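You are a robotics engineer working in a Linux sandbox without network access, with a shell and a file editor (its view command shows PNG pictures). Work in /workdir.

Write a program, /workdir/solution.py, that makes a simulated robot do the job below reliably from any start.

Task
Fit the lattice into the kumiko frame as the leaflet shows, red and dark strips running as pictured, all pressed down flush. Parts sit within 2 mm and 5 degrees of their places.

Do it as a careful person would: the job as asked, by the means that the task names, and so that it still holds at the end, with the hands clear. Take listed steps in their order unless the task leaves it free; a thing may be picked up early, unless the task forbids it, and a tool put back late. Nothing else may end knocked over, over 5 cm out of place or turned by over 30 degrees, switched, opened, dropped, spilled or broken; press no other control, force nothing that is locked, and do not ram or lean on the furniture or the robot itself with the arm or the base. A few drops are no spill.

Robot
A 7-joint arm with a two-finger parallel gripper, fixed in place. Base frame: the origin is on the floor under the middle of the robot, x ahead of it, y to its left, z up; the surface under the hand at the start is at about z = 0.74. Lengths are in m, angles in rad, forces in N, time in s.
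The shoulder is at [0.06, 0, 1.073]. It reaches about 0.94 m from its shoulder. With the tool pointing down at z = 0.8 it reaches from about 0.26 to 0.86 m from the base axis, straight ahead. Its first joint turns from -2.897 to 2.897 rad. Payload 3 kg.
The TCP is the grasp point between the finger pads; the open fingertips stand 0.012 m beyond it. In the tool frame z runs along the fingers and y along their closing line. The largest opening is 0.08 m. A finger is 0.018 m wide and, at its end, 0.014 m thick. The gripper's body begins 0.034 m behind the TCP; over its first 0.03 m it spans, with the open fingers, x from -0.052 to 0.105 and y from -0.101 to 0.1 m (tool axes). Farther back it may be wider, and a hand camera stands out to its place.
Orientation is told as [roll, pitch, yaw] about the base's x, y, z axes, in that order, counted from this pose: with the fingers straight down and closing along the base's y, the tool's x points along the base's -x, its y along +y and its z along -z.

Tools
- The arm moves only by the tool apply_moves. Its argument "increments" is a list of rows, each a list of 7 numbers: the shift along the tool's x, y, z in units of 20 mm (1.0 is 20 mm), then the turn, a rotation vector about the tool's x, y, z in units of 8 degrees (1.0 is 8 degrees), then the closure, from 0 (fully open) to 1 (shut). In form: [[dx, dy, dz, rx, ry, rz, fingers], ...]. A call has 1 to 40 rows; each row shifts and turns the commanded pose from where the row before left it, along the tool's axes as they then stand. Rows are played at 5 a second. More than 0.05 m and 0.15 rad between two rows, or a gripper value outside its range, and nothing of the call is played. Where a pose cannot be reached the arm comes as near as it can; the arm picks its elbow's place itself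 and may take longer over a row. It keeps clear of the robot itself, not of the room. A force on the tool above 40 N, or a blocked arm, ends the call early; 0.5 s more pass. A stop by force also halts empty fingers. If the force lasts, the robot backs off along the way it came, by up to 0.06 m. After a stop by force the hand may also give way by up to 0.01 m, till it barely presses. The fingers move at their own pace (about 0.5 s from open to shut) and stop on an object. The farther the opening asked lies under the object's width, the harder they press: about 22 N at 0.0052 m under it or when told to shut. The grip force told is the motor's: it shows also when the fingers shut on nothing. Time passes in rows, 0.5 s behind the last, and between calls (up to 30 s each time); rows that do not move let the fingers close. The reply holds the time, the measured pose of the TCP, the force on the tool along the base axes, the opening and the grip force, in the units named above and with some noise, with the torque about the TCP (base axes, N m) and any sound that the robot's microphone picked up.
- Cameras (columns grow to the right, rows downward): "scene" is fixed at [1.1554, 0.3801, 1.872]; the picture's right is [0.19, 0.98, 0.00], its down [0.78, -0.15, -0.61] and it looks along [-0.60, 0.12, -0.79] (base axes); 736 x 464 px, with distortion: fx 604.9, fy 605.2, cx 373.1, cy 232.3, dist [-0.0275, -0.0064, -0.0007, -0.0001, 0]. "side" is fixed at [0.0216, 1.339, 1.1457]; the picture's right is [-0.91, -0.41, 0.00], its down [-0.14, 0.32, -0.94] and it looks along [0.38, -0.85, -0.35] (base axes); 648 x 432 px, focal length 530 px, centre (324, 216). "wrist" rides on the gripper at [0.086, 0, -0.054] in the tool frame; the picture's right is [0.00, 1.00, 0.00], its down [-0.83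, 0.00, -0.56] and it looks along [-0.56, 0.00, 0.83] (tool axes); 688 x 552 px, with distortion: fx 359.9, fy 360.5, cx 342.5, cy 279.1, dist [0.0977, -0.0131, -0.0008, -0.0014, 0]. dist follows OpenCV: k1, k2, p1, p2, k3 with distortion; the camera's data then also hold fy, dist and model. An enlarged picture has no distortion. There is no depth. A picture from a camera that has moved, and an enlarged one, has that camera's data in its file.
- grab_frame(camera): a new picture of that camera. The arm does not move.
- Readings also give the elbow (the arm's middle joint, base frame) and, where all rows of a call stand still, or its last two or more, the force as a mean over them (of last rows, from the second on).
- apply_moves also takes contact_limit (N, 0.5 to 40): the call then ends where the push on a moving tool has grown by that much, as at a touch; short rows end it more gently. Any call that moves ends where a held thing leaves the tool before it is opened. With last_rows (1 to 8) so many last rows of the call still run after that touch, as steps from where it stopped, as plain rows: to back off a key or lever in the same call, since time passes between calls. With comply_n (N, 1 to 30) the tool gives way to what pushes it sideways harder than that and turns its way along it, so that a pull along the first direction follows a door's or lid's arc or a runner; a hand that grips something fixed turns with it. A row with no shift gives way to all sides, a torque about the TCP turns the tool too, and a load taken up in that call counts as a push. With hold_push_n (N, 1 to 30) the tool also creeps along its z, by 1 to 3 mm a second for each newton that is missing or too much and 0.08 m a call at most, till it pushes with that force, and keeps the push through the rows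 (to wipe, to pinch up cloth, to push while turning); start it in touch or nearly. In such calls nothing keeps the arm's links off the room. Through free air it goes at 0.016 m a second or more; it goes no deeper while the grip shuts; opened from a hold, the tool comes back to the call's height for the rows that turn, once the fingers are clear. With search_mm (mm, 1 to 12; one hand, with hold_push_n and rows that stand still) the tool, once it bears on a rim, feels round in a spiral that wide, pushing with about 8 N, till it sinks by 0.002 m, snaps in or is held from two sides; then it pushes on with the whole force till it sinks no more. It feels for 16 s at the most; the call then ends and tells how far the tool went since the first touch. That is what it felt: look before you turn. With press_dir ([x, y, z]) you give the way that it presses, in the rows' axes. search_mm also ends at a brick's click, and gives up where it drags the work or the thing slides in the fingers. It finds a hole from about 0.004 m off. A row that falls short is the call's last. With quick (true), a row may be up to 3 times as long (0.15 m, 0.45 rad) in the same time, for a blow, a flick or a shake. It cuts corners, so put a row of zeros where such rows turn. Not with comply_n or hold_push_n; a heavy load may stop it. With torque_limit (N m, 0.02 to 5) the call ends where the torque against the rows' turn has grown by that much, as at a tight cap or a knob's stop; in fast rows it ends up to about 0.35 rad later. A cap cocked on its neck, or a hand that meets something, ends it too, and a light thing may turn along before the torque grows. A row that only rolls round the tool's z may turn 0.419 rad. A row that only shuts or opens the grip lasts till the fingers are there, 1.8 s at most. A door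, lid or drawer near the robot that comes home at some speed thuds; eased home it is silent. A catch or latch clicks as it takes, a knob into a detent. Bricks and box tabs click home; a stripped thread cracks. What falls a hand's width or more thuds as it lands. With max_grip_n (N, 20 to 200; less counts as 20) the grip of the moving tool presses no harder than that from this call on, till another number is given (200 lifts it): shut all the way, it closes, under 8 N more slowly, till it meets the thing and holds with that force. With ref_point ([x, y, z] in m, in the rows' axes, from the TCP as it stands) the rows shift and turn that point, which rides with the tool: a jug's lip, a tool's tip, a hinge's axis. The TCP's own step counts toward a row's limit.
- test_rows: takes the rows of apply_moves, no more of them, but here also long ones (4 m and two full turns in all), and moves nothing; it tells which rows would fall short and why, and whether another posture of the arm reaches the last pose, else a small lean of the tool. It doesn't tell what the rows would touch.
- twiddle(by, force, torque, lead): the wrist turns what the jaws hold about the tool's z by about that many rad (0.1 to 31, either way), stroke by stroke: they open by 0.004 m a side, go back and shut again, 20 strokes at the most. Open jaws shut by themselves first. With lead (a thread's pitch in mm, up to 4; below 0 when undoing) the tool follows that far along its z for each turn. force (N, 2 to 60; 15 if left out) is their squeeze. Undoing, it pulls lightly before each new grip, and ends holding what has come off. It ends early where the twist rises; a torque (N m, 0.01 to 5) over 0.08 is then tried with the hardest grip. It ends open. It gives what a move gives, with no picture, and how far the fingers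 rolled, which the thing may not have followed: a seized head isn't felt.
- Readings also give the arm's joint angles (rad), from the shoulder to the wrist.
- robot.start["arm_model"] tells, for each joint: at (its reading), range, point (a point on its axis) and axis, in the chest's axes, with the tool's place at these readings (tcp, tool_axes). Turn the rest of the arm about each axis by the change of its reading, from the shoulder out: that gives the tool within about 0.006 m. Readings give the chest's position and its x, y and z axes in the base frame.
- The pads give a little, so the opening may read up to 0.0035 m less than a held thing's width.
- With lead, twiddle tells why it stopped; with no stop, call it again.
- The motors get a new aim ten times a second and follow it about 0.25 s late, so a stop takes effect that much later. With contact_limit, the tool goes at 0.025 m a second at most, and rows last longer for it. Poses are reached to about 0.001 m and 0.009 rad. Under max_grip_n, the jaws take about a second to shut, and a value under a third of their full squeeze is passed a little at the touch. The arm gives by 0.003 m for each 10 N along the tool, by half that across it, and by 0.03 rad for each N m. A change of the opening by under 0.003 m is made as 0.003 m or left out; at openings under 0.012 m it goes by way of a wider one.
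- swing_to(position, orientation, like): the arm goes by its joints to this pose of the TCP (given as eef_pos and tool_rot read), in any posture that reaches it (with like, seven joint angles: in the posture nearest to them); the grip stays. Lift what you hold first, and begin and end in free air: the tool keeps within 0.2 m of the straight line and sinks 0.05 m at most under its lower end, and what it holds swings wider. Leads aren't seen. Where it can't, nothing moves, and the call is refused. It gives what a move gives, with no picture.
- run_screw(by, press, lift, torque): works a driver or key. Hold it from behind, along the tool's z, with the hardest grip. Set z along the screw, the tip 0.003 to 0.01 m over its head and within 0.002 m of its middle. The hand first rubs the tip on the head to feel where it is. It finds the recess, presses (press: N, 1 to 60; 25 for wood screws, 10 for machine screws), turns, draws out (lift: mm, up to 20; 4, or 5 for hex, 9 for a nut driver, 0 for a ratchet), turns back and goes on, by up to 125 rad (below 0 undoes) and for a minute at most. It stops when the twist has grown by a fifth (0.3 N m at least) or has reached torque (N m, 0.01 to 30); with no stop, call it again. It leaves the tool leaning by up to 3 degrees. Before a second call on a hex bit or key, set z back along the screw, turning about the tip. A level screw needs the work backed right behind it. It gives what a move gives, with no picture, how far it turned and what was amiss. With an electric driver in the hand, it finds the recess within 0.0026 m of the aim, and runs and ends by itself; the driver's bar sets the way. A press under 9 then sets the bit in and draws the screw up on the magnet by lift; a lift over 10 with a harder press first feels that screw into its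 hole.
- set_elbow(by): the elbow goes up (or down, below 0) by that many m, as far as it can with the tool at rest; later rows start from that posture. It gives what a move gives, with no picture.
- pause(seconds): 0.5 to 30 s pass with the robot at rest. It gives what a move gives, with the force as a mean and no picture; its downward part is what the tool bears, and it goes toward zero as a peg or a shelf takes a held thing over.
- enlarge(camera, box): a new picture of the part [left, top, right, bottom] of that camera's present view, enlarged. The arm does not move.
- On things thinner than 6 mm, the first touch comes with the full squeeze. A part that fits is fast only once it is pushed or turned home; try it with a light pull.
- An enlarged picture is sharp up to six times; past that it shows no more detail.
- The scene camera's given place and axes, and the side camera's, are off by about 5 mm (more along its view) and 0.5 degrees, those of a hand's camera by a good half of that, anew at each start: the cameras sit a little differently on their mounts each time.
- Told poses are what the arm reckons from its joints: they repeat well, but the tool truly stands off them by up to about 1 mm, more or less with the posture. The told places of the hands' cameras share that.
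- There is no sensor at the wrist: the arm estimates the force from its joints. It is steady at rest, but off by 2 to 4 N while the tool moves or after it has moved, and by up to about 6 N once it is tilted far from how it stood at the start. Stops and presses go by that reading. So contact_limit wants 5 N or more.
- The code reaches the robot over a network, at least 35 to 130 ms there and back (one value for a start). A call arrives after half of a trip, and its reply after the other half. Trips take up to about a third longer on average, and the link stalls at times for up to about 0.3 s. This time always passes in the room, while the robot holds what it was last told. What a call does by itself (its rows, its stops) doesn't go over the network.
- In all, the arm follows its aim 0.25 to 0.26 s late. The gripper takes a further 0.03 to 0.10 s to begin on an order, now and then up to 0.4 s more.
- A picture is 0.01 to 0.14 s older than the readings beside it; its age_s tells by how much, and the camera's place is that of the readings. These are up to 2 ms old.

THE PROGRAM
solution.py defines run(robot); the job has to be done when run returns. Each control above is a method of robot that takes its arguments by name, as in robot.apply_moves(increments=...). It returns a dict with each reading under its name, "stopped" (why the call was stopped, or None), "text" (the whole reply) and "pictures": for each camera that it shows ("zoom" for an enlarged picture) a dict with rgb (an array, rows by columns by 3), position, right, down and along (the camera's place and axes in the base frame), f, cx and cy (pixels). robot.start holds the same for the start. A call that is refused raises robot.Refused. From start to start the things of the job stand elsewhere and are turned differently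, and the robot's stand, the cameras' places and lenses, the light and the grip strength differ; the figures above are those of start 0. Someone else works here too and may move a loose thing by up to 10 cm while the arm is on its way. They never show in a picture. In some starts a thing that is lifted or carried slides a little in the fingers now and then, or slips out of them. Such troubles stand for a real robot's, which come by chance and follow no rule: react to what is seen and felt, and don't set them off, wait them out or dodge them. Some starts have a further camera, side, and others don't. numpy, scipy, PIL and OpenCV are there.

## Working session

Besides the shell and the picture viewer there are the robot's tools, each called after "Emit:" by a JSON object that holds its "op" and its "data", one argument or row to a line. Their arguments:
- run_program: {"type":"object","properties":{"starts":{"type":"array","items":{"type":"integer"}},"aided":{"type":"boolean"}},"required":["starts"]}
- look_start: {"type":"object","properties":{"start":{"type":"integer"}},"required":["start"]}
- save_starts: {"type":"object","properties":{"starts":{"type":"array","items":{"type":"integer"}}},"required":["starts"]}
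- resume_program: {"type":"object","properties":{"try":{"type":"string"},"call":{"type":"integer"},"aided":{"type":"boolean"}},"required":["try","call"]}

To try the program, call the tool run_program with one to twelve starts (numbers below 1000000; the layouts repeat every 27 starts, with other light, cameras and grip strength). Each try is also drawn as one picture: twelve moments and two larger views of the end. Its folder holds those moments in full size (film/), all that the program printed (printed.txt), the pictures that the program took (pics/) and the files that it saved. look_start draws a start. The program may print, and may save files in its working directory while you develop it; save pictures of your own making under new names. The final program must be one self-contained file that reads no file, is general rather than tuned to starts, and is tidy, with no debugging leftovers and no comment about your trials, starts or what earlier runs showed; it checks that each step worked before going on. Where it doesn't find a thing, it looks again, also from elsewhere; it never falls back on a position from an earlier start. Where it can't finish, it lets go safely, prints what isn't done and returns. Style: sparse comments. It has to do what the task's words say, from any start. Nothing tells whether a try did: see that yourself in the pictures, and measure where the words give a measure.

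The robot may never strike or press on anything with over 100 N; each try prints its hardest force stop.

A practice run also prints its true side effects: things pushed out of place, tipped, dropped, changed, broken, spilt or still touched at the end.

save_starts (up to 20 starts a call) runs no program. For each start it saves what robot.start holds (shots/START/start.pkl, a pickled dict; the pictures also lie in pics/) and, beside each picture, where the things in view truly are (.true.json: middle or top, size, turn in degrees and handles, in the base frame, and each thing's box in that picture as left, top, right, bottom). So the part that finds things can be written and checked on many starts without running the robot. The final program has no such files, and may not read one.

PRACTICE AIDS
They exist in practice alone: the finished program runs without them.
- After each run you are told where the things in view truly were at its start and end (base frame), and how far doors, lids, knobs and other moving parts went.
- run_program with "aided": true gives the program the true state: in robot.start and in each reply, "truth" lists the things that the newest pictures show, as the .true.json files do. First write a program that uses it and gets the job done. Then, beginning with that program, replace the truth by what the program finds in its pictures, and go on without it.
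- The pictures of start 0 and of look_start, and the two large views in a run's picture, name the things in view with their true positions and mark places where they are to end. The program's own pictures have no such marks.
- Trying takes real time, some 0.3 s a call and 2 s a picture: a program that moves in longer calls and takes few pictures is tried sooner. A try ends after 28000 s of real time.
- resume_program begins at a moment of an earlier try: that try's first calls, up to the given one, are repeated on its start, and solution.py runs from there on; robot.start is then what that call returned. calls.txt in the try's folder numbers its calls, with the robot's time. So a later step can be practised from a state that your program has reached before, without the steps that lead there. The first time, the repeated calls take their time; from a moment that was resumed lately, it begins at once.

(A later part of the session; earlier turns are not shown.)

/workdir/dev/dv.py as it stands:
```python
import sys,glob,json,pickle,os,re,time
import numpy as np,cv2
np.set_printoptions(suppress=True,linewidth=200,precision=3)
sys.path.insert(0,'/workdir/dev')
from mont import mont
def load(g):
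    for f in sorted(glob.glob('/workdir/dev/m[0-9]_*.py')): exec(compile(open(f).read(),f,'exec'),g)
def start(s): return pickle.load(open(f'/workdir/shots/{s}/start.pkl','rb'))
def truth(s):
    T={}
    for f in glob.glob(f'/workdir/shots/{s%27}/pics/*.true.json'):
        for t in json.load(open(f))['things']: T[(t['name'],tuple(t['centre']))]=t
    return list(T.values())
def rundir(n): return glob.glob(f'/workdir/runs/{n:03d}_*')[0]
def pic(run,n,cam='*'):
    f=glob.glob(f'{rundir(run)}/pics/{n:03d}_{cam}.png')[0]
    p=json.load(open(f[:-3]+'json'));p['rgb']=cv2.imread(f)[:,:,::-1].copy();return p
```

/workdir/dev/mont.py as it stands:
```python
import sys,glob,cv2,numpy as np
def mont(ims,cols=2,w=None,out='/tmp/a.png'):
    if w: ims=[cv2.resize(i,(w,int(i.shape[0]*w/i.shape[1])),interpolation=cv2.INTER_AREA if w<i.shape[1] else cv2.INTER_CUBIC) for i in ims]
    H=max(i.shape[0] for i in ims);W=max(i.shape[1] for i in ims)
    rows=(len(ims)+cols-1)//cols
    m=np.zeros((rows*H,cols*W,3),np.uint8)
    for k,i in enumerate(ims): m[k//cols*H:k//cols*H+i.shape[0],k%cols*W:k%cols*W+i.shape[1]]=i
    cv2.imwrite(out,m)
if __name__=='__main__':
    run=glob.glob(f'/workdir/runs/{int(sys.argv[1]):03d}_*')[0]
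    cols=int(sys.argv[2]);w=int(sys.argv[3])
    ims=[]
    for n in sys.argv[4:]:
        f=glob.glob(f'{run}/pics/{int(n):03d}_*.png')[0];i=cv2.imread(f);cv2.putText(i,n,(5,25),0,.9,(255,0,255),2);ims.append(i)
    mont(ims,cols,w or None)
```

```bash
cd /workdir/dev; python3 - <<'E'
from dv import *
for s in range(27):
    T=truth(s)
    print('---',s, list(start(s)['pictures']))
    for t in sorted(T,key=lambda t:t['name']):
        if t['tilt']>3 or abs(t['centre'][2]-0.756)>0.002: print('  ',t['name'],t['centre'],t['size'],t['yaw'],t['tilt'],t.get('foot_top_z'))
E
```

```text
--- 0 ['scene', 'wrist', 'side']
   kumiko leaflet [0.186, 0.372, 0.873] [0.42, 0.193, 0.265] 136.0 0 [0.74, 1.005]
   oak kumiko frame [0.403, 0.566, 0.758] [0.21, 0.194, 0.018] 135.0 0 [0.749, 0.767]
   red padauk strip [0.489, 0.211, 0.747] [0.07, 0.005, 0.015] 153.0 0 [0.74, 0.755]
--- 1 ['scene', 'wrist', 'side']
   dark walnut strip [0.11, 0.6, 0.754] [0.07, 0.005, 0.015] 34.0 11 [0.74, 0.768]
   kumiko leaflet [0.273, 0.294, 0.873] [0.42, 0.193, 0.265] 135.0 0 [0.74, 1.005]
   oak kumiko frame [0.474, 0.495, 0.758] [0.21, 0.194, 0.018] 135.0 0 [0.749, 0.767]
--- 2 ['scene', 'wrist', 'side']
   kumiko leaflet [0.327, 0.23, 0.873] [0.42, 0.193, 0.265] 134.0 0 [0.74, 1.005]
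   oak kumiko frame [0.544, 0.424, 0.758] [0.21, 0.194, 0.018] 135.0 0 [0.749, 0.767]
   short lattice bar [0.186, 0.524, 0.75] [0.172, 0.006, 0.015] 156.0 100 [0.74, 0.76]
--- 3 ['scene', 'wrist', 'side']
   kumiko leaflet [0.347, 0.211, 0.873] [0.42, 0.193, 0.265] 137.0 0 [0.74, 1.005]
   long lattice bar [0.612, 0.084, 0.755] [0.186, 0.006, 0.015] -136.0 5 [0.74, 0.77]
   short lattice bar [0.201, 0.51, 0.749] [0.172, 0.006, 0.015] -28.0 101 [0.74, 0.759]
--- 4 ['scene', 'wrist', 'side']
   dark walnut strip [0.846, -0.308, 0.749] [0.07, 0.005, 0.015] 137.0 99 [0.74, 0.758]
   kumiko kit board [0.675, -0.065, 0.748] [0.8, 0.32, 0.017] -90.0 0 [0.74, 0.757]
   oak kumiko frame [0.665, -0.065, 0.758] [0.21, 0.194, 0.018] -90.0 0 [0.749, 0.767]
   red padauk strip [0.847, 0.237, 0.754] [0.07, 0.005, 0.015] 178.0 12 [0.74, 0.768]
--- 5 ['scene', 'wrist', 'side']
--- 6 ['scene', 'wrist', 'side']
--- 7 ['scene', 'wrist', 'side']
   dark walnut strip [0.501, 0.703, 0.748] [0.07, 0.005, 0.015] 77.0 96 [0.74, 0.757]
   kumiko leaflet [0.319, 0.24, 0.873] [0.42, 0.193, 0.265] 134.0 0 [0.74, 1.005]
--- 8 ['scene', 'wrist', 'side']
   kumiko kit board [0.725, -0.115, 0.748] [0.8, 0.32, 0.017] -90.0 0 [0.74, 0.757]
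   oak kumiko frame [0.715, -0.115, 0.758] [0.21, 0.194, 0.018] -90.0 0 [0.749, 0.767]
--- 9 ['scene', 'wrist', 'side']
   dark walnut strip [0.098, 0.612, 0.742] [0.07, 0.005, 0.015] -48.0 90 [0.74, 0.745]
   kumiko leaflet [0.255, 0.303, 0.873] [0.42, 0.193, 0.265] 135.0 0 [0.74, 1.005]
   long lattice bar [0.541, 0.152, 0.755] [0.186, 0.006, 0.015] -121.0 5 [0.74, 0.769]
--- 10 ['scene', 'wrist', 'side']
   dark walnut strip [0.849, -0.364, 0.742] [0.07, 0.005, 0.015] -83.0 90 [0.74, 0.745]
   kumiko kit board [0.675, -0.065, 0.748] [0.8, 0.32, 0.017] -90.0 0 [0.74, 0.757]
   oak kumiko frame [0.665, -0.065, 0.758] [0.21, 0.194, 0.018] -90.0 0 [0.749, 0.767]
   red padauk strip [0.503, -0.09, 0.747] [0.07, 0.005, 0.015] 96.0 0 [0.74, 0.755]
--- 11 ['scene', 'wrist', 'side']
   dark walnut strip [0.453, -0.263, 0.747] [0.07, 0.005, 0.015] -74.0 0 [0.74, 0.755]
   red padauk strip [0.852, 0.272, 0.742] [0.07, 0.005, 0.015] -89.0 90 [0.74, 0.745]
--- 12 ['scene', 'wrist', 'side']
   kumiko leaflet [0.345, 0.219, 0.873] [0.42, 0.193, 0.265] 134.0 0 [0.74, 1.005]
   oak kumiko frame [0.544, 0.424, 0.758] [0.21, 0.194, 0.018] 135.0 0 [0.749, 0.767]
--- 13 ['scene', 'wrist', 'side']
   kumiko leaflet [0.26, 0.303, 0.873] [0.42, 0.193, 0.265] 136.0 0 [0.74, 1.005]
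   red padauk strip [0.775, 0.429, 0.742] [0.07, 0.005, 0.015] -59.0 90 [0.74, 0.745]
--- 14 ['scene', 'wrist', 'side']
   kumiko kit board [0.675, -0.115, 0.748] [0.8, 0.32, 0.017] -90.0 0 [0.74, 0.757]
   oak kumiko frame [0.665, -0.115, 0.758] [0.21, 0.194, 0.018] -90.0 0 [0.749, 0.767]
--- 15 ['scene', 'wrist', 'side']
   kumiko leaflet [0.273, 0.294, 0.873] [0.42, 0.193, 0.265] 135.0 0 [0.74, 1.005]
   oak kumiko frame [0.474, 0.495, 0.758] [0.21, 0.194, 0.018] 135.0 0 [0.749, 0.767]
--- 16 ['scene', 'wrist', 'side']
   dark walnut strip [0.546, -0.35, 0.748] [0.07, 0.005, 0.015] -137.0 97 [0.74, 0.756]
   oak kumiko frame [0.715, -0.065, 0.758] [0.21, 0.194, 0.018] -90.0 0 [0.749, 0.767]
   red padauk strip [0.898, 0.176, 0.749] [0.07, 0.005, 0.015] 33.0 96 [0.74, 0.758]
--- 17 ['scene', 'wrist', 'side']
   kumiko kit board [0.675, -0.115, 0.748] [0.8, 0.32, 0.017] -90.0 0 [0.74, 0.757]
   long lattice bar [0.843, 0.198, 0.756] [0.186, 0.006, 0.015] 45.0 7 [0.74, 0.771]
   oak kumiko frame [0.665, -0.115, 0.758] [0.21, 0.194, 0.018] -90.0 0 [0.749, 0.767]
--- 18 ['scene', 'wrist', 'side']
   kumiko leaflet [0.358, 0.196, 0.873] [0.42, 0.193, 0.265] 137.0 0 [0.74, 1.005]
   short lattice bar [0.231, 0.704, 0.743] [0.172, 0.006, 0.015] 51.0 90 [0.74, 0.746]
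--- 19 ['scene', 'wrist', 'side']
   kumiko kit board [0.675, -0.115, 0.748] [0.8, 0.32, 0.017] -90.0 0 [0.74, 0.757]
   oak kumiko frame [0.665, -0.115, 0.758] [0.21, 0.194, 0.018] -90.0 0 [0.749, 0.767]
--- 20 ['scene', 'wrist', 'side']
   kumiko kit board [0.675, -0.065, 0.748] [0.8, 0.32, 0.017] -90.0 0 [0.74, 0.757]
   oak kumiko frame [0.665, -0.065, 0.758] [0.21, 0.194, 0.018] -90.0 0 [0.749, 0.767]
   red padauk strip [0.848, 0.202, 0.742] [0.07, 0.005, 0.015] -98.0 90 [0.74, 0.745]
--- 21 ['scene', 'wrist', 'side']
   kumiko kit board [0.675, -0.065, 0.748] [0.8, 0.32, 0.017] -90.0 0 [0.74, 0.757]
   oak kumiko frame [0.665, -0.065, 0.758] [0.21, 0.194, 0.018] -90.0 0 [0.749, 0.767]
   red padauk strip [0.511, -0.11, 0.756] [0.07, 0.005, 0.015] -12.0 15 [0.74, 0.772]
--- 22 ['scene', 'wrist', 'side']
   dark walnut strip [0.497, -0.389, 0.748] [0.07, 0.005, 0.015] -56.0 100 [0.74, 0.756]
   kumiko kit board [0.675, -0.115, 0.748] [0.8, 0.32, 0.017] -90.0 0 [0.74, 0.757]
   long lattice bar [0.852, 0.187, 0.755] [0.186, 0.006, 0.015] -22.0 5 [0.74, 0.77]
   oak kumiko frame [0.665, -0.115, 0.758] [0.21, 0.194, 0.018] -90.0 0 [0.749, 0.767]
--- 23 ['scene', 'wrist', 'side']
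   kumiko leaflet [0.273, 0.294, 0.873] [0.42, 0.193, 0.265] 135.0 0 [0.74, 1.005]
   oak kumiko frame [0.474, 0.495, 0.758] [0.21, 0.194, 0.018] 135.0 0 [0.749, 0.767]
   red padauk strip [0.791, 0.405, 0.742] [0.07, 0.005, 0.015] -42.0 90 [0.74, 0.745]
--- 24 ['scene', 'wrist', 'side']
   dark walnut strip [0.501, -0.377, 0.749] [0.07, 0.005, 0.015] 142.0 97 [0.74, 0.758]
   kumiko kit board [0.675, -0.115, 0.748] [0.8, 0.32, 0.017] -90.0 0 [0.74, 0.757]
   long lattice bar [0.859, 0.205, 0.753] [0.186, 0.006, 0.015] -108.0 10 [0.74, 0.765]
   oak kumiko frame [0.665, -0.115, 0.758] [0.21, 0.194, 0.018] -90.0 0 [0.749, 0.767]
--- 25 ['scene', 'wrist', 'side']
   kumiko kit board [0.675, -0.115, 0.748] [0.8, 0.32, 0.017] -90.0 0 [0.74, 0.757]
   oak kumiko frame [0.665, -0.115, 0.758] [0.21, 0.194, 0.018] -90.0 0 [0.749, 0.767]
   red padauk strip [0.862, 0.156, 0.742] [0.07, 0.005, 0.015] 121.0 90 [0.74, 0.745]
--- 26 ['scene', 'wrist', 'side']
   kumiko leaflet [0.261, 0.295, 0.873] [0.42, 0.193, 0.265] 135.0 0 [0.74, 1.005]
   long lattice bar [0.571, 0.136, 0.749] [0.186, 0.006, 0.015] -61.0 100 [0.74, 0.758]
```

```bash
cd /workdir; cat dev/e4.py; cut -c1-170 runs/008_start19/printed.txt | head -70; cat dev/e3.py | head -60; ls runs/007_start19/pics | grep png | tr '\n' ' '
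```

```text
def run(robot):
    a=Arm(robot)
    rng=np.random.default_rng(1)
    def rep(tag):
        p=a.pic('wrist',[0,0,100,80]);p.pop('rgb');p.update(P=a.P.copy(),Q=a.Q.copy(),tag=tag)
    def one(dp,dr,tag,still=2,**kw):
        rows=a.rows([(a.P+dp,Rot.from_rotvec(dr).as_matrix()@a.Q)],still=still)
        a.take(robot.apply_moves(increments=rows,**kw));rep(tag)
    rep('start')
    a.go([.62,-.1,.85],tool(.5),still=2);rep('go')
    for tag,still,kw in (('s2',2,{}),('s0',0,{}),('q',2,dict(quick=True))):
      for i in range(24 if tag=='s2' else 12):
        s=rng.uniform(.2,3.)*(-1)**i
        one(np.array([0,0,s*.002]),np.array([0,0,np.radians(s)]),tag,still,**kw)
    a.save()
go err mm [-0.5  0.2 -0.8] rot [ 0.0027 -0.0008 -0.001 ] F [0.6, 0.1, 0.4] gap 0.08 0.1 None []
def run(robot):
    a=Arm(robot)
    w=robot.start['pictures']['wrist'];am=robot.start['arm_model']
    ax=lambda p:np.stack([p['right'],p['down'],p['along']],1)
    Rs=np.array(am['tool_axes']).T
    print(Rot.from_matrix(Rs@a.R.T).as_rotvec())
    M=a.R.T@ax(w)
    rng=np.random.default_rng(0)
    def rep(tag):
        p=a.pic('wrist',[0,0,100,80]);R=ax(p)@M.T
        print(tag,np.round((a.p-a.P)*1e3,2),np.round(Rot.from_matrix(R@a.Q.T).as_rotvec()*1e3,1),np.round(R.T@(p['position']-a.p)*1e3,1))
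    for st in (.001,.0015,.0022,.003,.005,.01):
        for i in range(4):
            P=np.array([.6,.05,.85])+rng.uniform(-.05,.05,3);R=tool(rng.uniform(-1,1))
            rows=a.rows([(P+[0,0,st*3],R)])+a.rows([(P,R)],step=st*1.001,still=2)
            a.take(robot.apply_moves(increments=rows));rep(st)
    for i in range(8):
        P=a.P+[*rng.uniform(-.0005,.0005,2),0];R=Rz(rng.uniform(-.004,.004))@a.Q
        rows=a.rows([(P+[0,0,.003],R),(P,R)],still=2)
        a.take(robot.apply_moves(increments=rows));rep('hop')
    for i in range(3):
        P=a.P-[0,0,.006]
        rows=a.rows([(P,a.Q)],step=.003001,still=1)
        a.take(robot.apply_moves(increments=rows,contact_limit=8));rep('cl')
000_scene.png 000_side.png 000_wrist.png 001_zoom.png 003_zoom.png 005_zoom.png 007_zoom.png 010_zoom.png 012_zoom.png 014_zoom.png 016_zoom.png 018_zoom.png 021_zoom.png 023_zoom.png 025_zoom.png 027_zoom.png 029_zoom.png 032_zoom.png 034_zoom.png 036_zoom.png 038_zoom.png 040_zoom.png 043_zoom.png 045_zoom.png 047_zoom.png 049_zoom.png 051_zoom.png 054_zoom.png 056_zoom.png 058_zoom.png 060_zoom.png 062_zoom.png 065_zoom.png 067_zoom.png 069_zoom.png 071_zoom.png 074_zoom.png 076_zoom.png 078_zoom.png 080_zoom.png 082_zoom.png 085_zoom.png 087_zoom.png 089_zoom.png 091_zoom.png 093_zoom.png 096_zoom.png 098_zoom.png 100_zoom.png 102_zoom.png 105_zoom.png 107_zoom.png 109_zoom.png 111_zoom.png 113_zoom.png 117_zoom.png 120_zoom.png 
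```

```bash
cd /workdir/dev; python3 - <<'E'
from dv import *
from scipy.spatial.transform import Rotation as Rot
L=pickle.load(open('../runs/008_start19/log.pkl','rb'))
ax=lambda p:np.stack([p['right'],p['down'],p['along']],1)
prev=None
for p in L:
    e=(p['tcp']-p['P'])*1e3; r=np.degrees(Rot.from_matrix(p['R']@p['Q'].T).as_rotvec())
    if prev is not None: print(p['tag'],'cmd %.2f'%((p['P']-prev['P'])[2]*1e3),'err',e,'cmd %.2f'%np.degrees(Rot.from_matrix(p['Q']@prev['Q'].T).as_rotvec()[2]),r)
    prev=p
E
cat ../runs/007_start19/printed.txt | cut -c1-120 | head -40
```

```text
go cmd -171.60 err [-0.5  0.2 -0.8] cmd 28.65 [ 0.155 -0.046 -0.057]
s2 cmd 3.27 err [-0.4    0.2    0.334] cmd 1.63 [ 0.128  0.008 -0.143]
s2 cmd -5.72 err [-0.5    0.1    0.356] cmd -2.86 [ 0.154 -0.049 -0.147]
s2 cmd 1.21 err [-0.6    0.1   -0.151] cmd 0.60 [ 0.155 -0.048 -0.235]
s2 cmd -5.71 err [-0.3    0.     0.062] cmd -2.86 [ 0.152 -0.055  0.043]
s2 cmd 2.15 err [-0.4    0.     0.115] cmd 1.07 [ 0.153 -0.052 -0.056]
s2 cmd -2.77 err [-0.5    0.     0.586] cmd -1.39 [ 0.2   -0.16  -0.046]
s2 cmd 5.04 err [-0.5    0.2   -0.049] cmd 2.52 [ 0.154 -0.049 -0.157]
s2 cmd -2.69 err [-0.6    0.1    0.442] cmd -1.35 [ 0.153 -0.052  0.158]
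s2 cmd 3.48 err [-0.4    0.    -0.035] cmd 1.74 [ 0.155 -0.048 -0.034]
s2 cmd -0.55 err [-0.4    0.     0.519] cmd -0.28 [ 0.155 -0.048  0.243]
s2 cmd 4.62 err [-0.6    0.2    0.199] cmd 2.31 [ 0.156 -0.043 -0.291]
s2 cmd -3.41 err [-0.5    0.1    0.013] cmd -1.71 [ 0.155 -0.047  0.098]
s2 cmd 2.25 err [-0.4    0.2   -0.134] cmd 1.12 [ 0.156 -0.044 -0.051]
s2 cmd -4.82 err [-0.5   -0.2   -0.518] cmd -2.41 [ 0.18  -0.102  0.122]
s2 cmd 2.10 err [-0.4   -0.2    0.184] cmd 1.05 [ 0.182 -0.099 -0.067]
s2 cmd -2.94 err [-0.4   -0.2    0.223] cmd -1.47 [ 0.179 -0.103 -0.087]
s2 cmd 1.15 err [-0.6   -0.2   -0.027] cmd 0.58 [ 0.18  -0.101 -0.147]
s2 cmd -2.66 err [-0.5   0.1   0.03] cmd -1.33 [ 0.178 -0.105  0.208]
s2 cmd 1.54 err [-0.6   -0.1   -0.409] cmd 0.77 [ 0.179 -0.103 -0.104]
s2 cmd -1.87 err [ 0.2   0.4  -0.04] cmd -0.93 [ 0.177 -0.106 -0.143]
s2 cmd 4.60 err [-0.8   -0.1   -0.142] cmd 2.30 [ 0.155 -0.048 -0.038]
s2 cmd -1.97 err [-0.6   -0.1    0.028] cmd -0.99 [ 0.154 -0.051 -0.084]
s2 cmd 3.12 err [-0.6    0.    -0.089] cmd 1.56 [ 0.155 -0.047 -0.153]
s2 cmd -5.89 err [-0.4    0.1   -0.297] cmd -2.95 [ 0.202 -0.158  0.1  ]
s0 cmd 5.79 err [-0.3    0.3   -0.482] cmd 2.89 [ 0.109 -0.202  0.015]
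s0 cmd -4.46 err [-0.1    0.1    0.076] cmd -2.23 [ 0.153 -0.053 -0.162]
s0 cmd 3.43 err [-0.2    0.3   -0.054] cmd 1.72 [ 0.155 -0.048  0.013]
s0 cmd -1.95 err [-0.3    0.4   -0.304] cmd -0.98 [ 0.154 -0.051  0.015]
s0 cmd 1.30 err [-0.3    0.4   -0.403] cmd 0.65 [ 0.128  0.002 -0.119]
s0 cmd -5.83 err [-0.2    0.    -0.172] cmd -2.92 [ 0.152 -0.057 -0.24 ]
s0 cmd 3.29 err [-0.4    0.3   -0.162] cmd 1.64 [ 0.153 -0.053 -0.166]
s0 cmd -1.05 err [-0.5    0.1   -0.613] cmd -0.52 [ 0.153 -0.054 -0.272]
s0 cmd 3.89 err [ 0.1   -0.4    0.095] cmd 1.95 [ 0.155 -0.049 -0.327]
s0 cmd -4.75 err [-0.1   -0.1    0.145] cmd -2.37 [ 0.153 -0.055  0.099]
s0 cmd 3.83 err [-0.2    0.2   -0.388] cmd 1.92 [ 0.154 -0.05  -0.155]
s0 cmd -5.54 err [-0.3   -0.1    0.249] cmd -2.77 [ 0.128 -0.005 -0.195]
q cmd 0.62 err [-0.3    0.    -0.273] cmd 0.31 [ 0.152 -0.056  0.125]
q cmd -3.36 err [-0.3   -0.2   -0.013] cmd -1.68 [ 0.15  -0.061 -0.086]
q cmd 2.97 err [-0.1   -0.4    0.215] cmd 1.49 [ 0.152 -0.057 -0.082]
q cmd -0.75 err [-0.2   -0.4   -0.236] cmd -0.37 [ 0.151 -0.058 -0.223]
q cmd 3.99 err [-0.3   -0.2    0.473] cmd 2.00 [ 0.05  -0.103  0.073]
q cmd -5.17 err [-0.3   -0.3   -0.053] cmd -2.59 [ 0.046 -0.105  0.196]
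q cmd 3.72 err [-0.3   -0.1    0.527] cmd 1.86 [ 0.049 -0.104 -0.002]
q cmd -1.86 err [-0.3   -0.3   -0.016] cmd -0.93 [ 0.047 -0.104 -0.048]
q cmd 5.10 err [-0.3  -0.1  -0.32] cmd 2.55 [ 0.104 -0.204  0.093]
q cmd -3.25 err [-0.2   -0.2   -0.067] cmd -1.63 [ 0.049 -0.104  0.058]
q cmd 3.26 err [-0.5   -0.3   -0.128] cmd 1.63 [ 0.052 -0.102 -0.14 ]
q cmd -4.62 err [-0.2    0.    -0.211] cmd -2.31 [ 0.096 -0.208 -0.009]
go err mm [-0.2 -0.1 -0.3] rot [ 0.0041 -0.0012 -0.001 ] F [-0.1, -0.1, 0.0] gap 0.08 0.1 None []
```

```bash
cd /workdir/dev; python3 - <<'E'
from dv import *
np.set_printoptions(precision=6)
L=pickle.load(open('../runs/004_start19/log.pkl','rb'))
for i,p in enumerate(L):
    print(i,p['cam'],p['box'],p['tag'],p['rgb'].shape,round(p['f'],1),p['cx'],p['cy'],p['gap'],p['position'],p['along'])
E
ls ../runs/004_start19/pics | grep png | tr '\n' ' '; cat ../runs/004_start19/pics/*_zoom.json | head -30
```

```text
0 wrist None  (552, 688, 3) 359.9 342.5 279.1 0.08 [ 0.6658 -0.1145  0.9873] [ 0.0075  0.0011 -1.    ]
1 wrist [np.float64(270.98003154577145), np.float64(94.24133335441863), np.float64(410.98003154577145), np.float64(206.56691474976745)]  (548, 688, 3) 1783.1 355.8 899.9 0.08 [ 0.6658 -0.1145  0.9872] [ 0.0074  0.0011 -1.    ]
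2 wrist [np.float64(155.57456348960923), np.float64(219.0593781159396), np.float64(295.5745634896092), np.float64(331.38495951128846)]  (548, 688, 3) 1771.4 909.7 293.7 0.08 [ 0.6658 -0.1145  0.9872] [ 0.0073  0.0011 -1.    ]
3 wrist [np.float64(386.5376343083491), np.float64(218.65587614114648), np.float64(526.5376343083491), np.float64(330.9814575364953)]  (548, 688, 3) 1769.0 -204.1 298.6 0.08 [ 0.6657 -0.1145  0.9872] [ 0.0073  0.0011 -1.    ]
4 wrist [np.float64(271.44380064159344), np.float64(342.4953252337675), np.float64(411.44380064159344), np.float64(454.8209066291164)]  (548, 688, 3) 1779.2 350.7 -303.4 0.08 [ 0.6658 -0.1145  0.9872] [ 0.0072  0.0011 -1.    ]
5 wrist None  (552, 688, 3) 359.9 342.5 279.1 0.08 [ 0.5527 -0.1151  0.9331] [ 0.5619 -0.003  -0.8272]
6 wrist [np.float64(253.65512935510077), np.float64(304.0794084501435), np.float64(433.65512935510077), np.float64(448.4980131013063)]  (548, 688, 3) 1384.2 341.7 -91.9 0.08 [ 0.5529 -0.1152  0.9332] [ 0.5617 -0.003  -0.8273]
7 wrist None  (552, 688, 3) 359.9 342.5 279.1 0.08 [ 0.6662 -0.228   0.9329] [ 0.0006  0.5614 -0.8275]
8 wrist [np.float64(254.2179143358975), np.float64(305.227301602605), np.float64(434.2179143358975), np.float64(449.6459062537678)]  (548, 688, 3) 1384.2 337.8 -95.7 0.08 [ 0.6659 -0.2282  0.9328] [ 0.0012  0.5612 -0.8276]
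9 wrist None  (552, 688, 3) 359.9 342.5 279.1 0.08 [ 0.7068 -0.0215  0.9319] [-0.2722 -0.4907 -0.8277]
10 wrist [np.float64(326.20063091124575), np.float64(284.8968010395416), np.float64(506.20063091124575), np.float64(429.3154056907044)]  (548, 688, 3) 1383.6 66.5 -18.8 0.08 [ 0.7067 -0.0216  0.9319] [-0.2722 -0.4906 -0.8277]
11 wrist None  (552, 688, 3) 359.9 342.5 279.1 0.08 [ 0.707  -0.0222  0.955 ] [-0.2688 -0.4959 -0.8258]
12 wrist [np.float64(281.8976873750087), np.float64(407.5813953488372), np.float64(461.8976873750087), np.float64(552.0)]  (548, 688, 3) 1400.0 235.4 -476.4 0.08 [ 0.707  -0.0222  0.955 ] [-0.2688 -0.4959 -0.8258]
13 wrist None  (552, 688, 3) 359.9 342.5 279.1 0.08 [ 0.707  -0.0222  0.9549] [-0.2688 -0.4958 -0.8258]
14 wrist [np.float64(281.88945264645236), np.float64(407.5813953488372), np.float64(461.88945264645236), np.float64(552.0)]  (548, 688, 3) 1400.0 235.4 -476.4 0.08 [ 0.707  -0.0222  0.9549] [-0.2688 -0.4958 -0.8258]
15 wrist None  (552, 688, 3) 359.9 342.5 279.1 0.08 [ 0.6979 -0.0113  0.9508] [-0.2554 -0.5026 -0.8259]
16 wrist [np.float64(0.0), np.float64(0.0), np.float64(180.0), np.float64(144.41860465116278)]  (548, 688, 3) 1441.6 1283.2 1047.3 0.08 [ 0.6979 -0.0113  0.9508] [-0.2555 -0.5026 -0.8259]
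17 wrist None  (552, 688, 3) 359.9 342.5 279.1 0.08 [ 0.698  -0.0113  0.9508] [-0.2557 -0.5027 -0.8258]
18 wrist [np.float64(0.0), np.float64(0.0), np.float64(180.0), np.float64(144.41860465116278)]  (548, 688, 3) 1441.6 1283.2 1047.3 0.08 [ 0.698  -0.0113  0.9508] [-0.2557 -0.5027 -0.8258]
19 wrist None  (552, 688, 3) 359.9 342.5 279.1 0.08 [ 0.641  -0.3943  0.896 ] [ 0.1516  0.5399 -0.828 ]
20 wrist [np.float64(123.81316971875071), np.float64(102.3207087768111), np.float64(563.8131697187507), np.float64(455.3439645907646)]  (548, 688, 3) 571.7 342.4 274.5 0.08 [ 0.6411 -0.3944  0.896 ] [ 0.1511  0.5397 -0.8282]
21 wrist None  (552, 688, 3) 359.9 342.5 279.1 0.08 [ 0.6661 -0.3039  0.9265] [-0.0004  0.0021 -1.    ]
22 wrist [np.float64(122.86419448557353), np.float64(103.67543155502824), np.float64(562.8641944855735), np.float64(456.6986873689817)]  (548, 688, 3) 571.7 343.8 272.9 0.08 [ 0.666  -0.3039  0.9265] [-0.0003  0.0023 -1.    ]
23 wrist None  (552, 688, 3) 359.9 342.5 279.1 0.08 [0.6497 0.1426 0.8962] [ 0.5578 -0.0173 -0.8298]
24 wrist [np.float64(123.24324887165915), np.float64(104.44600728634174), np.float64(563.2432488716591), np.float64(457.4692631002952)]  (548, 688, 3) 571.5 342.4 271.4 0.08 [0.6496 0.1429 0.8963] [ 0.5583 -0.0158 -0.8295]
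25 wrist None  (552, 688, 3) 359.9 342.5 279.1 0.08 [0.7083 0.1406 0.9191] [ 0.2102  0.0037 -0.9777]
26 wrist [np.float64(119.95484465072792), np.float64(106.04177659755948), np.float64(559.9548446507279), np.float64(459.06503241151296)]  (548, 688, 3) 571.5 348.3 268.5 0.08 [0.7083 0.1405 0.9191] [ 0.2104  0.0027 -0.9776]
27 wrist None  (552, 688, 3) 359.9 342.5 279.1 0.0203 [0.4634 0.0012 0.9148] [ 0.5652 -0.0077 -0.8249]
28 scene [np.float64(267.4367670674707), np.float64(224.90183766089905), np.float64(447.4367670674707), np.float64(338.3800985304643)]  (461, 736, 3) 1906.5 433.1 33.2 0.0203 [0.2878 0.3261 1.6552] [ 0.324  -0.4649 -0.824 ]
29 side [np.float64(164.43262526090916), np.float64(142.9740847166127), np.float64(344.43262526090916), np.float64(262.9740847166127)]  (432, 648, 3) 2136.4 576.0 266.4 0.0203 [-0.2462 -1.0364  1.2292] [ 0.6727  0.6874 -0.2737]
30 scene [np.float64(267.1528271709142), np.float64(223.7487454053122), np.float64(447.1528271709142), np.float64(337.22700627487745)]  (461, 736, 3) 1906.5 433.1 37.3 0.0203 [0.2878 0.3261 1.6552] [ 0.324  -0.4649 -0.824 ]
31 side [np.float64(165.5015855126693), np.float64(142.91836606440586), np.float64(345.5015855126693), np.float64(262.91836606440586)]  (432, 648, 3) 2136.4 572.4 266.4 0.0203 [-0.2462 -1.0364  1.2292] [ 0.6727  0.6874 -0.2737]
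000_scene.png 000_side.png 000_wrist.png 003_wrist.png 004_zoom.png 005_zoom.png 006_zoom.png 007_zoom.png 010_wrist.png 011_zoom.png 013_wrist.png 014_zoom.png 018_wrist.png 019_zoom.png 022_wrist.png 023_zoom.png 025_wrist.png 026_zoom.png 030_wrist.png 031_zoom.png 033_wrist.png 034_zoom.png 038_wrist.png 039_zoom.png 041_wrist.png 042_zoom.png 046_wrist.png 047_zoom.png 049_wrist.png 050_zoom.png 052_wrist.png 053_zoom.png 054_zoom.png 057_zoom.png 058_zoom.png {"position": [0.6658, -0.1145, 0.9872], "right": [0.0019, 1.0, 0.0011], "down": [1.0, -0.0019, 0.0074], "along": [0.0074, 0.0011, -1.0], "f": 1783.1, "cx": 355.8, "cy": 899.9, "age_s": 0.03}{"position": [0.6658, -0.1145, 0.9872], "right": [0.0019, 1.0, 0.0011], "down": [1.0, -0.0019, 0.0073], "along": [0.0073, 0.0011, -1.0], "f": 1771.4, "cx": 909.7, "cy": 293.7, "age_s": 0.044}{"position": [0.6657, -0.1145, 0.9872], "right": [0.0019, 1.0, 0.0011], "down": [1.0, -0.0019, 0.0073], "along": [0.0073, 0.0011, -1.0], "f": 1769.0, "cx": -204.1, "cy": 298.6, "age_s": 0.047}{"position": [0.6658, -0.1145, 0.9872], "right": [0.002, 1.0, 0.0011], "down": [1.0, -0.002, 0.0072], "along": [0.0072, 0.0011, -1.0], "f": 1779.2, "cx": 350.7, "cy": -303.4, "age_s": 0.028}{"position": [0.5529, -0.1152, 0.9332], "right": [0.0009, 1.0, -0.0031], "down": [0.8274, 0.001, 0.5617], "along": [0.5617, -0.003, -0.8273], "f": 1384.2, "cx": 341.7, "cy": -91.9, "age_s": 0.052}{"position": [0.6659, -0.2282, 0.9328], "right": [-1.0, -0.0004, -0.0017], "down": [-0.0013, 0.8276, 0.5612], "along": [0.0012, 0.5612, -0.8276], "f": 1384.2, "cx": 337.8, "cy": -95.7, "age_s": 0.039}{"position": [0.7067, -0.0216, 0.9319], "right": [0.8764, -0.4816, -0.0028], "down": [-0.3972, -0.7262, 0.5611], "along": [-0.2722, -0.4906, -0.8277], "f": 1383.6, "cx": 66.5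, "cy": -18.8, "age_s": 0.05}{"position": [0.707, -0.0222, 0.955], "right": [0.8763, -0.4816, 0.004], "down": [-0.3996, -0.7225, 0.5641], "along": [-0.2688, -0.4959, -0.8258], "f": 1400.0, "cx": 235.4, "cy": -476.4, "age_s": 0.041}{"position": [0.707, -0.0222, 0.9549], "right": [0.8763, -0.4816, 0.0039], "down": [-0.3996, -0.7226, 0.564], "along": [-0.2688, -0.4958, -0.8258], "f": 1400.0, "cx": 235.4, "cy": -476.4, "age_s": 0.044}{"position": [0.6979, -0.0113, 0.9508], "right": [0.8886, -0.4586, 0.0041], "down": [-0.3808, -0.7329, 0.5638], "along": [-0.2555, -0.5026, -0.8259], "f": 1441.6, "cx": 1283.2, "cy": 1047.3, "age_s": 0.052}{"position": [0.698, -0.0113, 0.9508], "right": [0.8886, -0.4587, 0.004], "down": [-0.3807, -0.7328, 0.564], "along": [-0.2557, -0.5027, -0.8258], "f": 1441.6, "cx": 1283.2, "cy": 1047.3, "age_s": 0.051}{"position": [0.6411, -0.3944, 0.896], "right": [-0.9616, 0.2747, 0.0036], "down": [0.2295, 0.7958, 0.5604], "along": [0.1511, 0.5397, -0.8282], "f": 571.7, "cx": 342.4, "cy": 274.5, "age_s": 0.049}{"position": [0.666, -0.3039, 0.9265], "right": [-0.9617, 0.2742, 0.001], "down": [0.2742, 0.9617, 0.0021], "along": [-0.0003, 0.0023, -1.0], "f": 571.7, "cx": 343.8, "cy": 272.9, "age_s": 0.054}{"position": [0.6496, 0.1429, 0.8963], "right": [0.0191, 0.9998, -0.0062], "down": [0.8294, -0.0124, 0.5585], "along": [0.5583, -0.0158, -0.8295], "f": 571.5, "cx": 342.4, "cy": 271.4, "age_s": 0.031}{"position": [0.7083, 0.1405, 0.9191], "right": [0.0108, 0.9999, 0.0051], "down": [0.9776, -0.0117, 0.2105], "along": [0.2104, 0.0027, -0.9776], "f": 571.5, "cx": 348.3, "cy": 268.5, "age_s": 0.039}{"position": [0.2878, 0.3261, 1.6552], "right": [-0.8204, -0.5718, 0.0], "down": [-0.4712, 0.676, -0.5666], "along": [0.324, -0.4649, -0.824], "f": 1906.5, "cx": 433.1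, "cy": 33.2, "age_s": 0.034}{"position": [-0.2462, -1.0364, 1.2292], "right": [0.7147, -0.6995, 0.0], "down": [-0.1914, -0.1956, -0.9618], "along": [0.6727, 0.6874, -0.2737], "f": 2136.4, "cx": 576.0, "cy": 266.4, "age_s": 0.024}{"position": [0.2878, 0.3261, 1.6552], "right": [-0.8204, -0.5718, 0.0], "down": [-0.4712, 0.676, -0.5666], "along": [0.324, -0.4649, -0.824], "f": 1906.5, "cx": 433.1, "cy": 37.3, "age_s": 0.033}{"position": [-0.2462, -1.0364, 1.2292], "right": [0.7147, -0.6995, 0.0], "down": [-0.1914, -0.1956, -0.9618], "along": [0.6727, 0.6874, -0.2737], "f": 2136.4, "cx": 572.4, "cy": 266.4, "age_s": 0.034}
```

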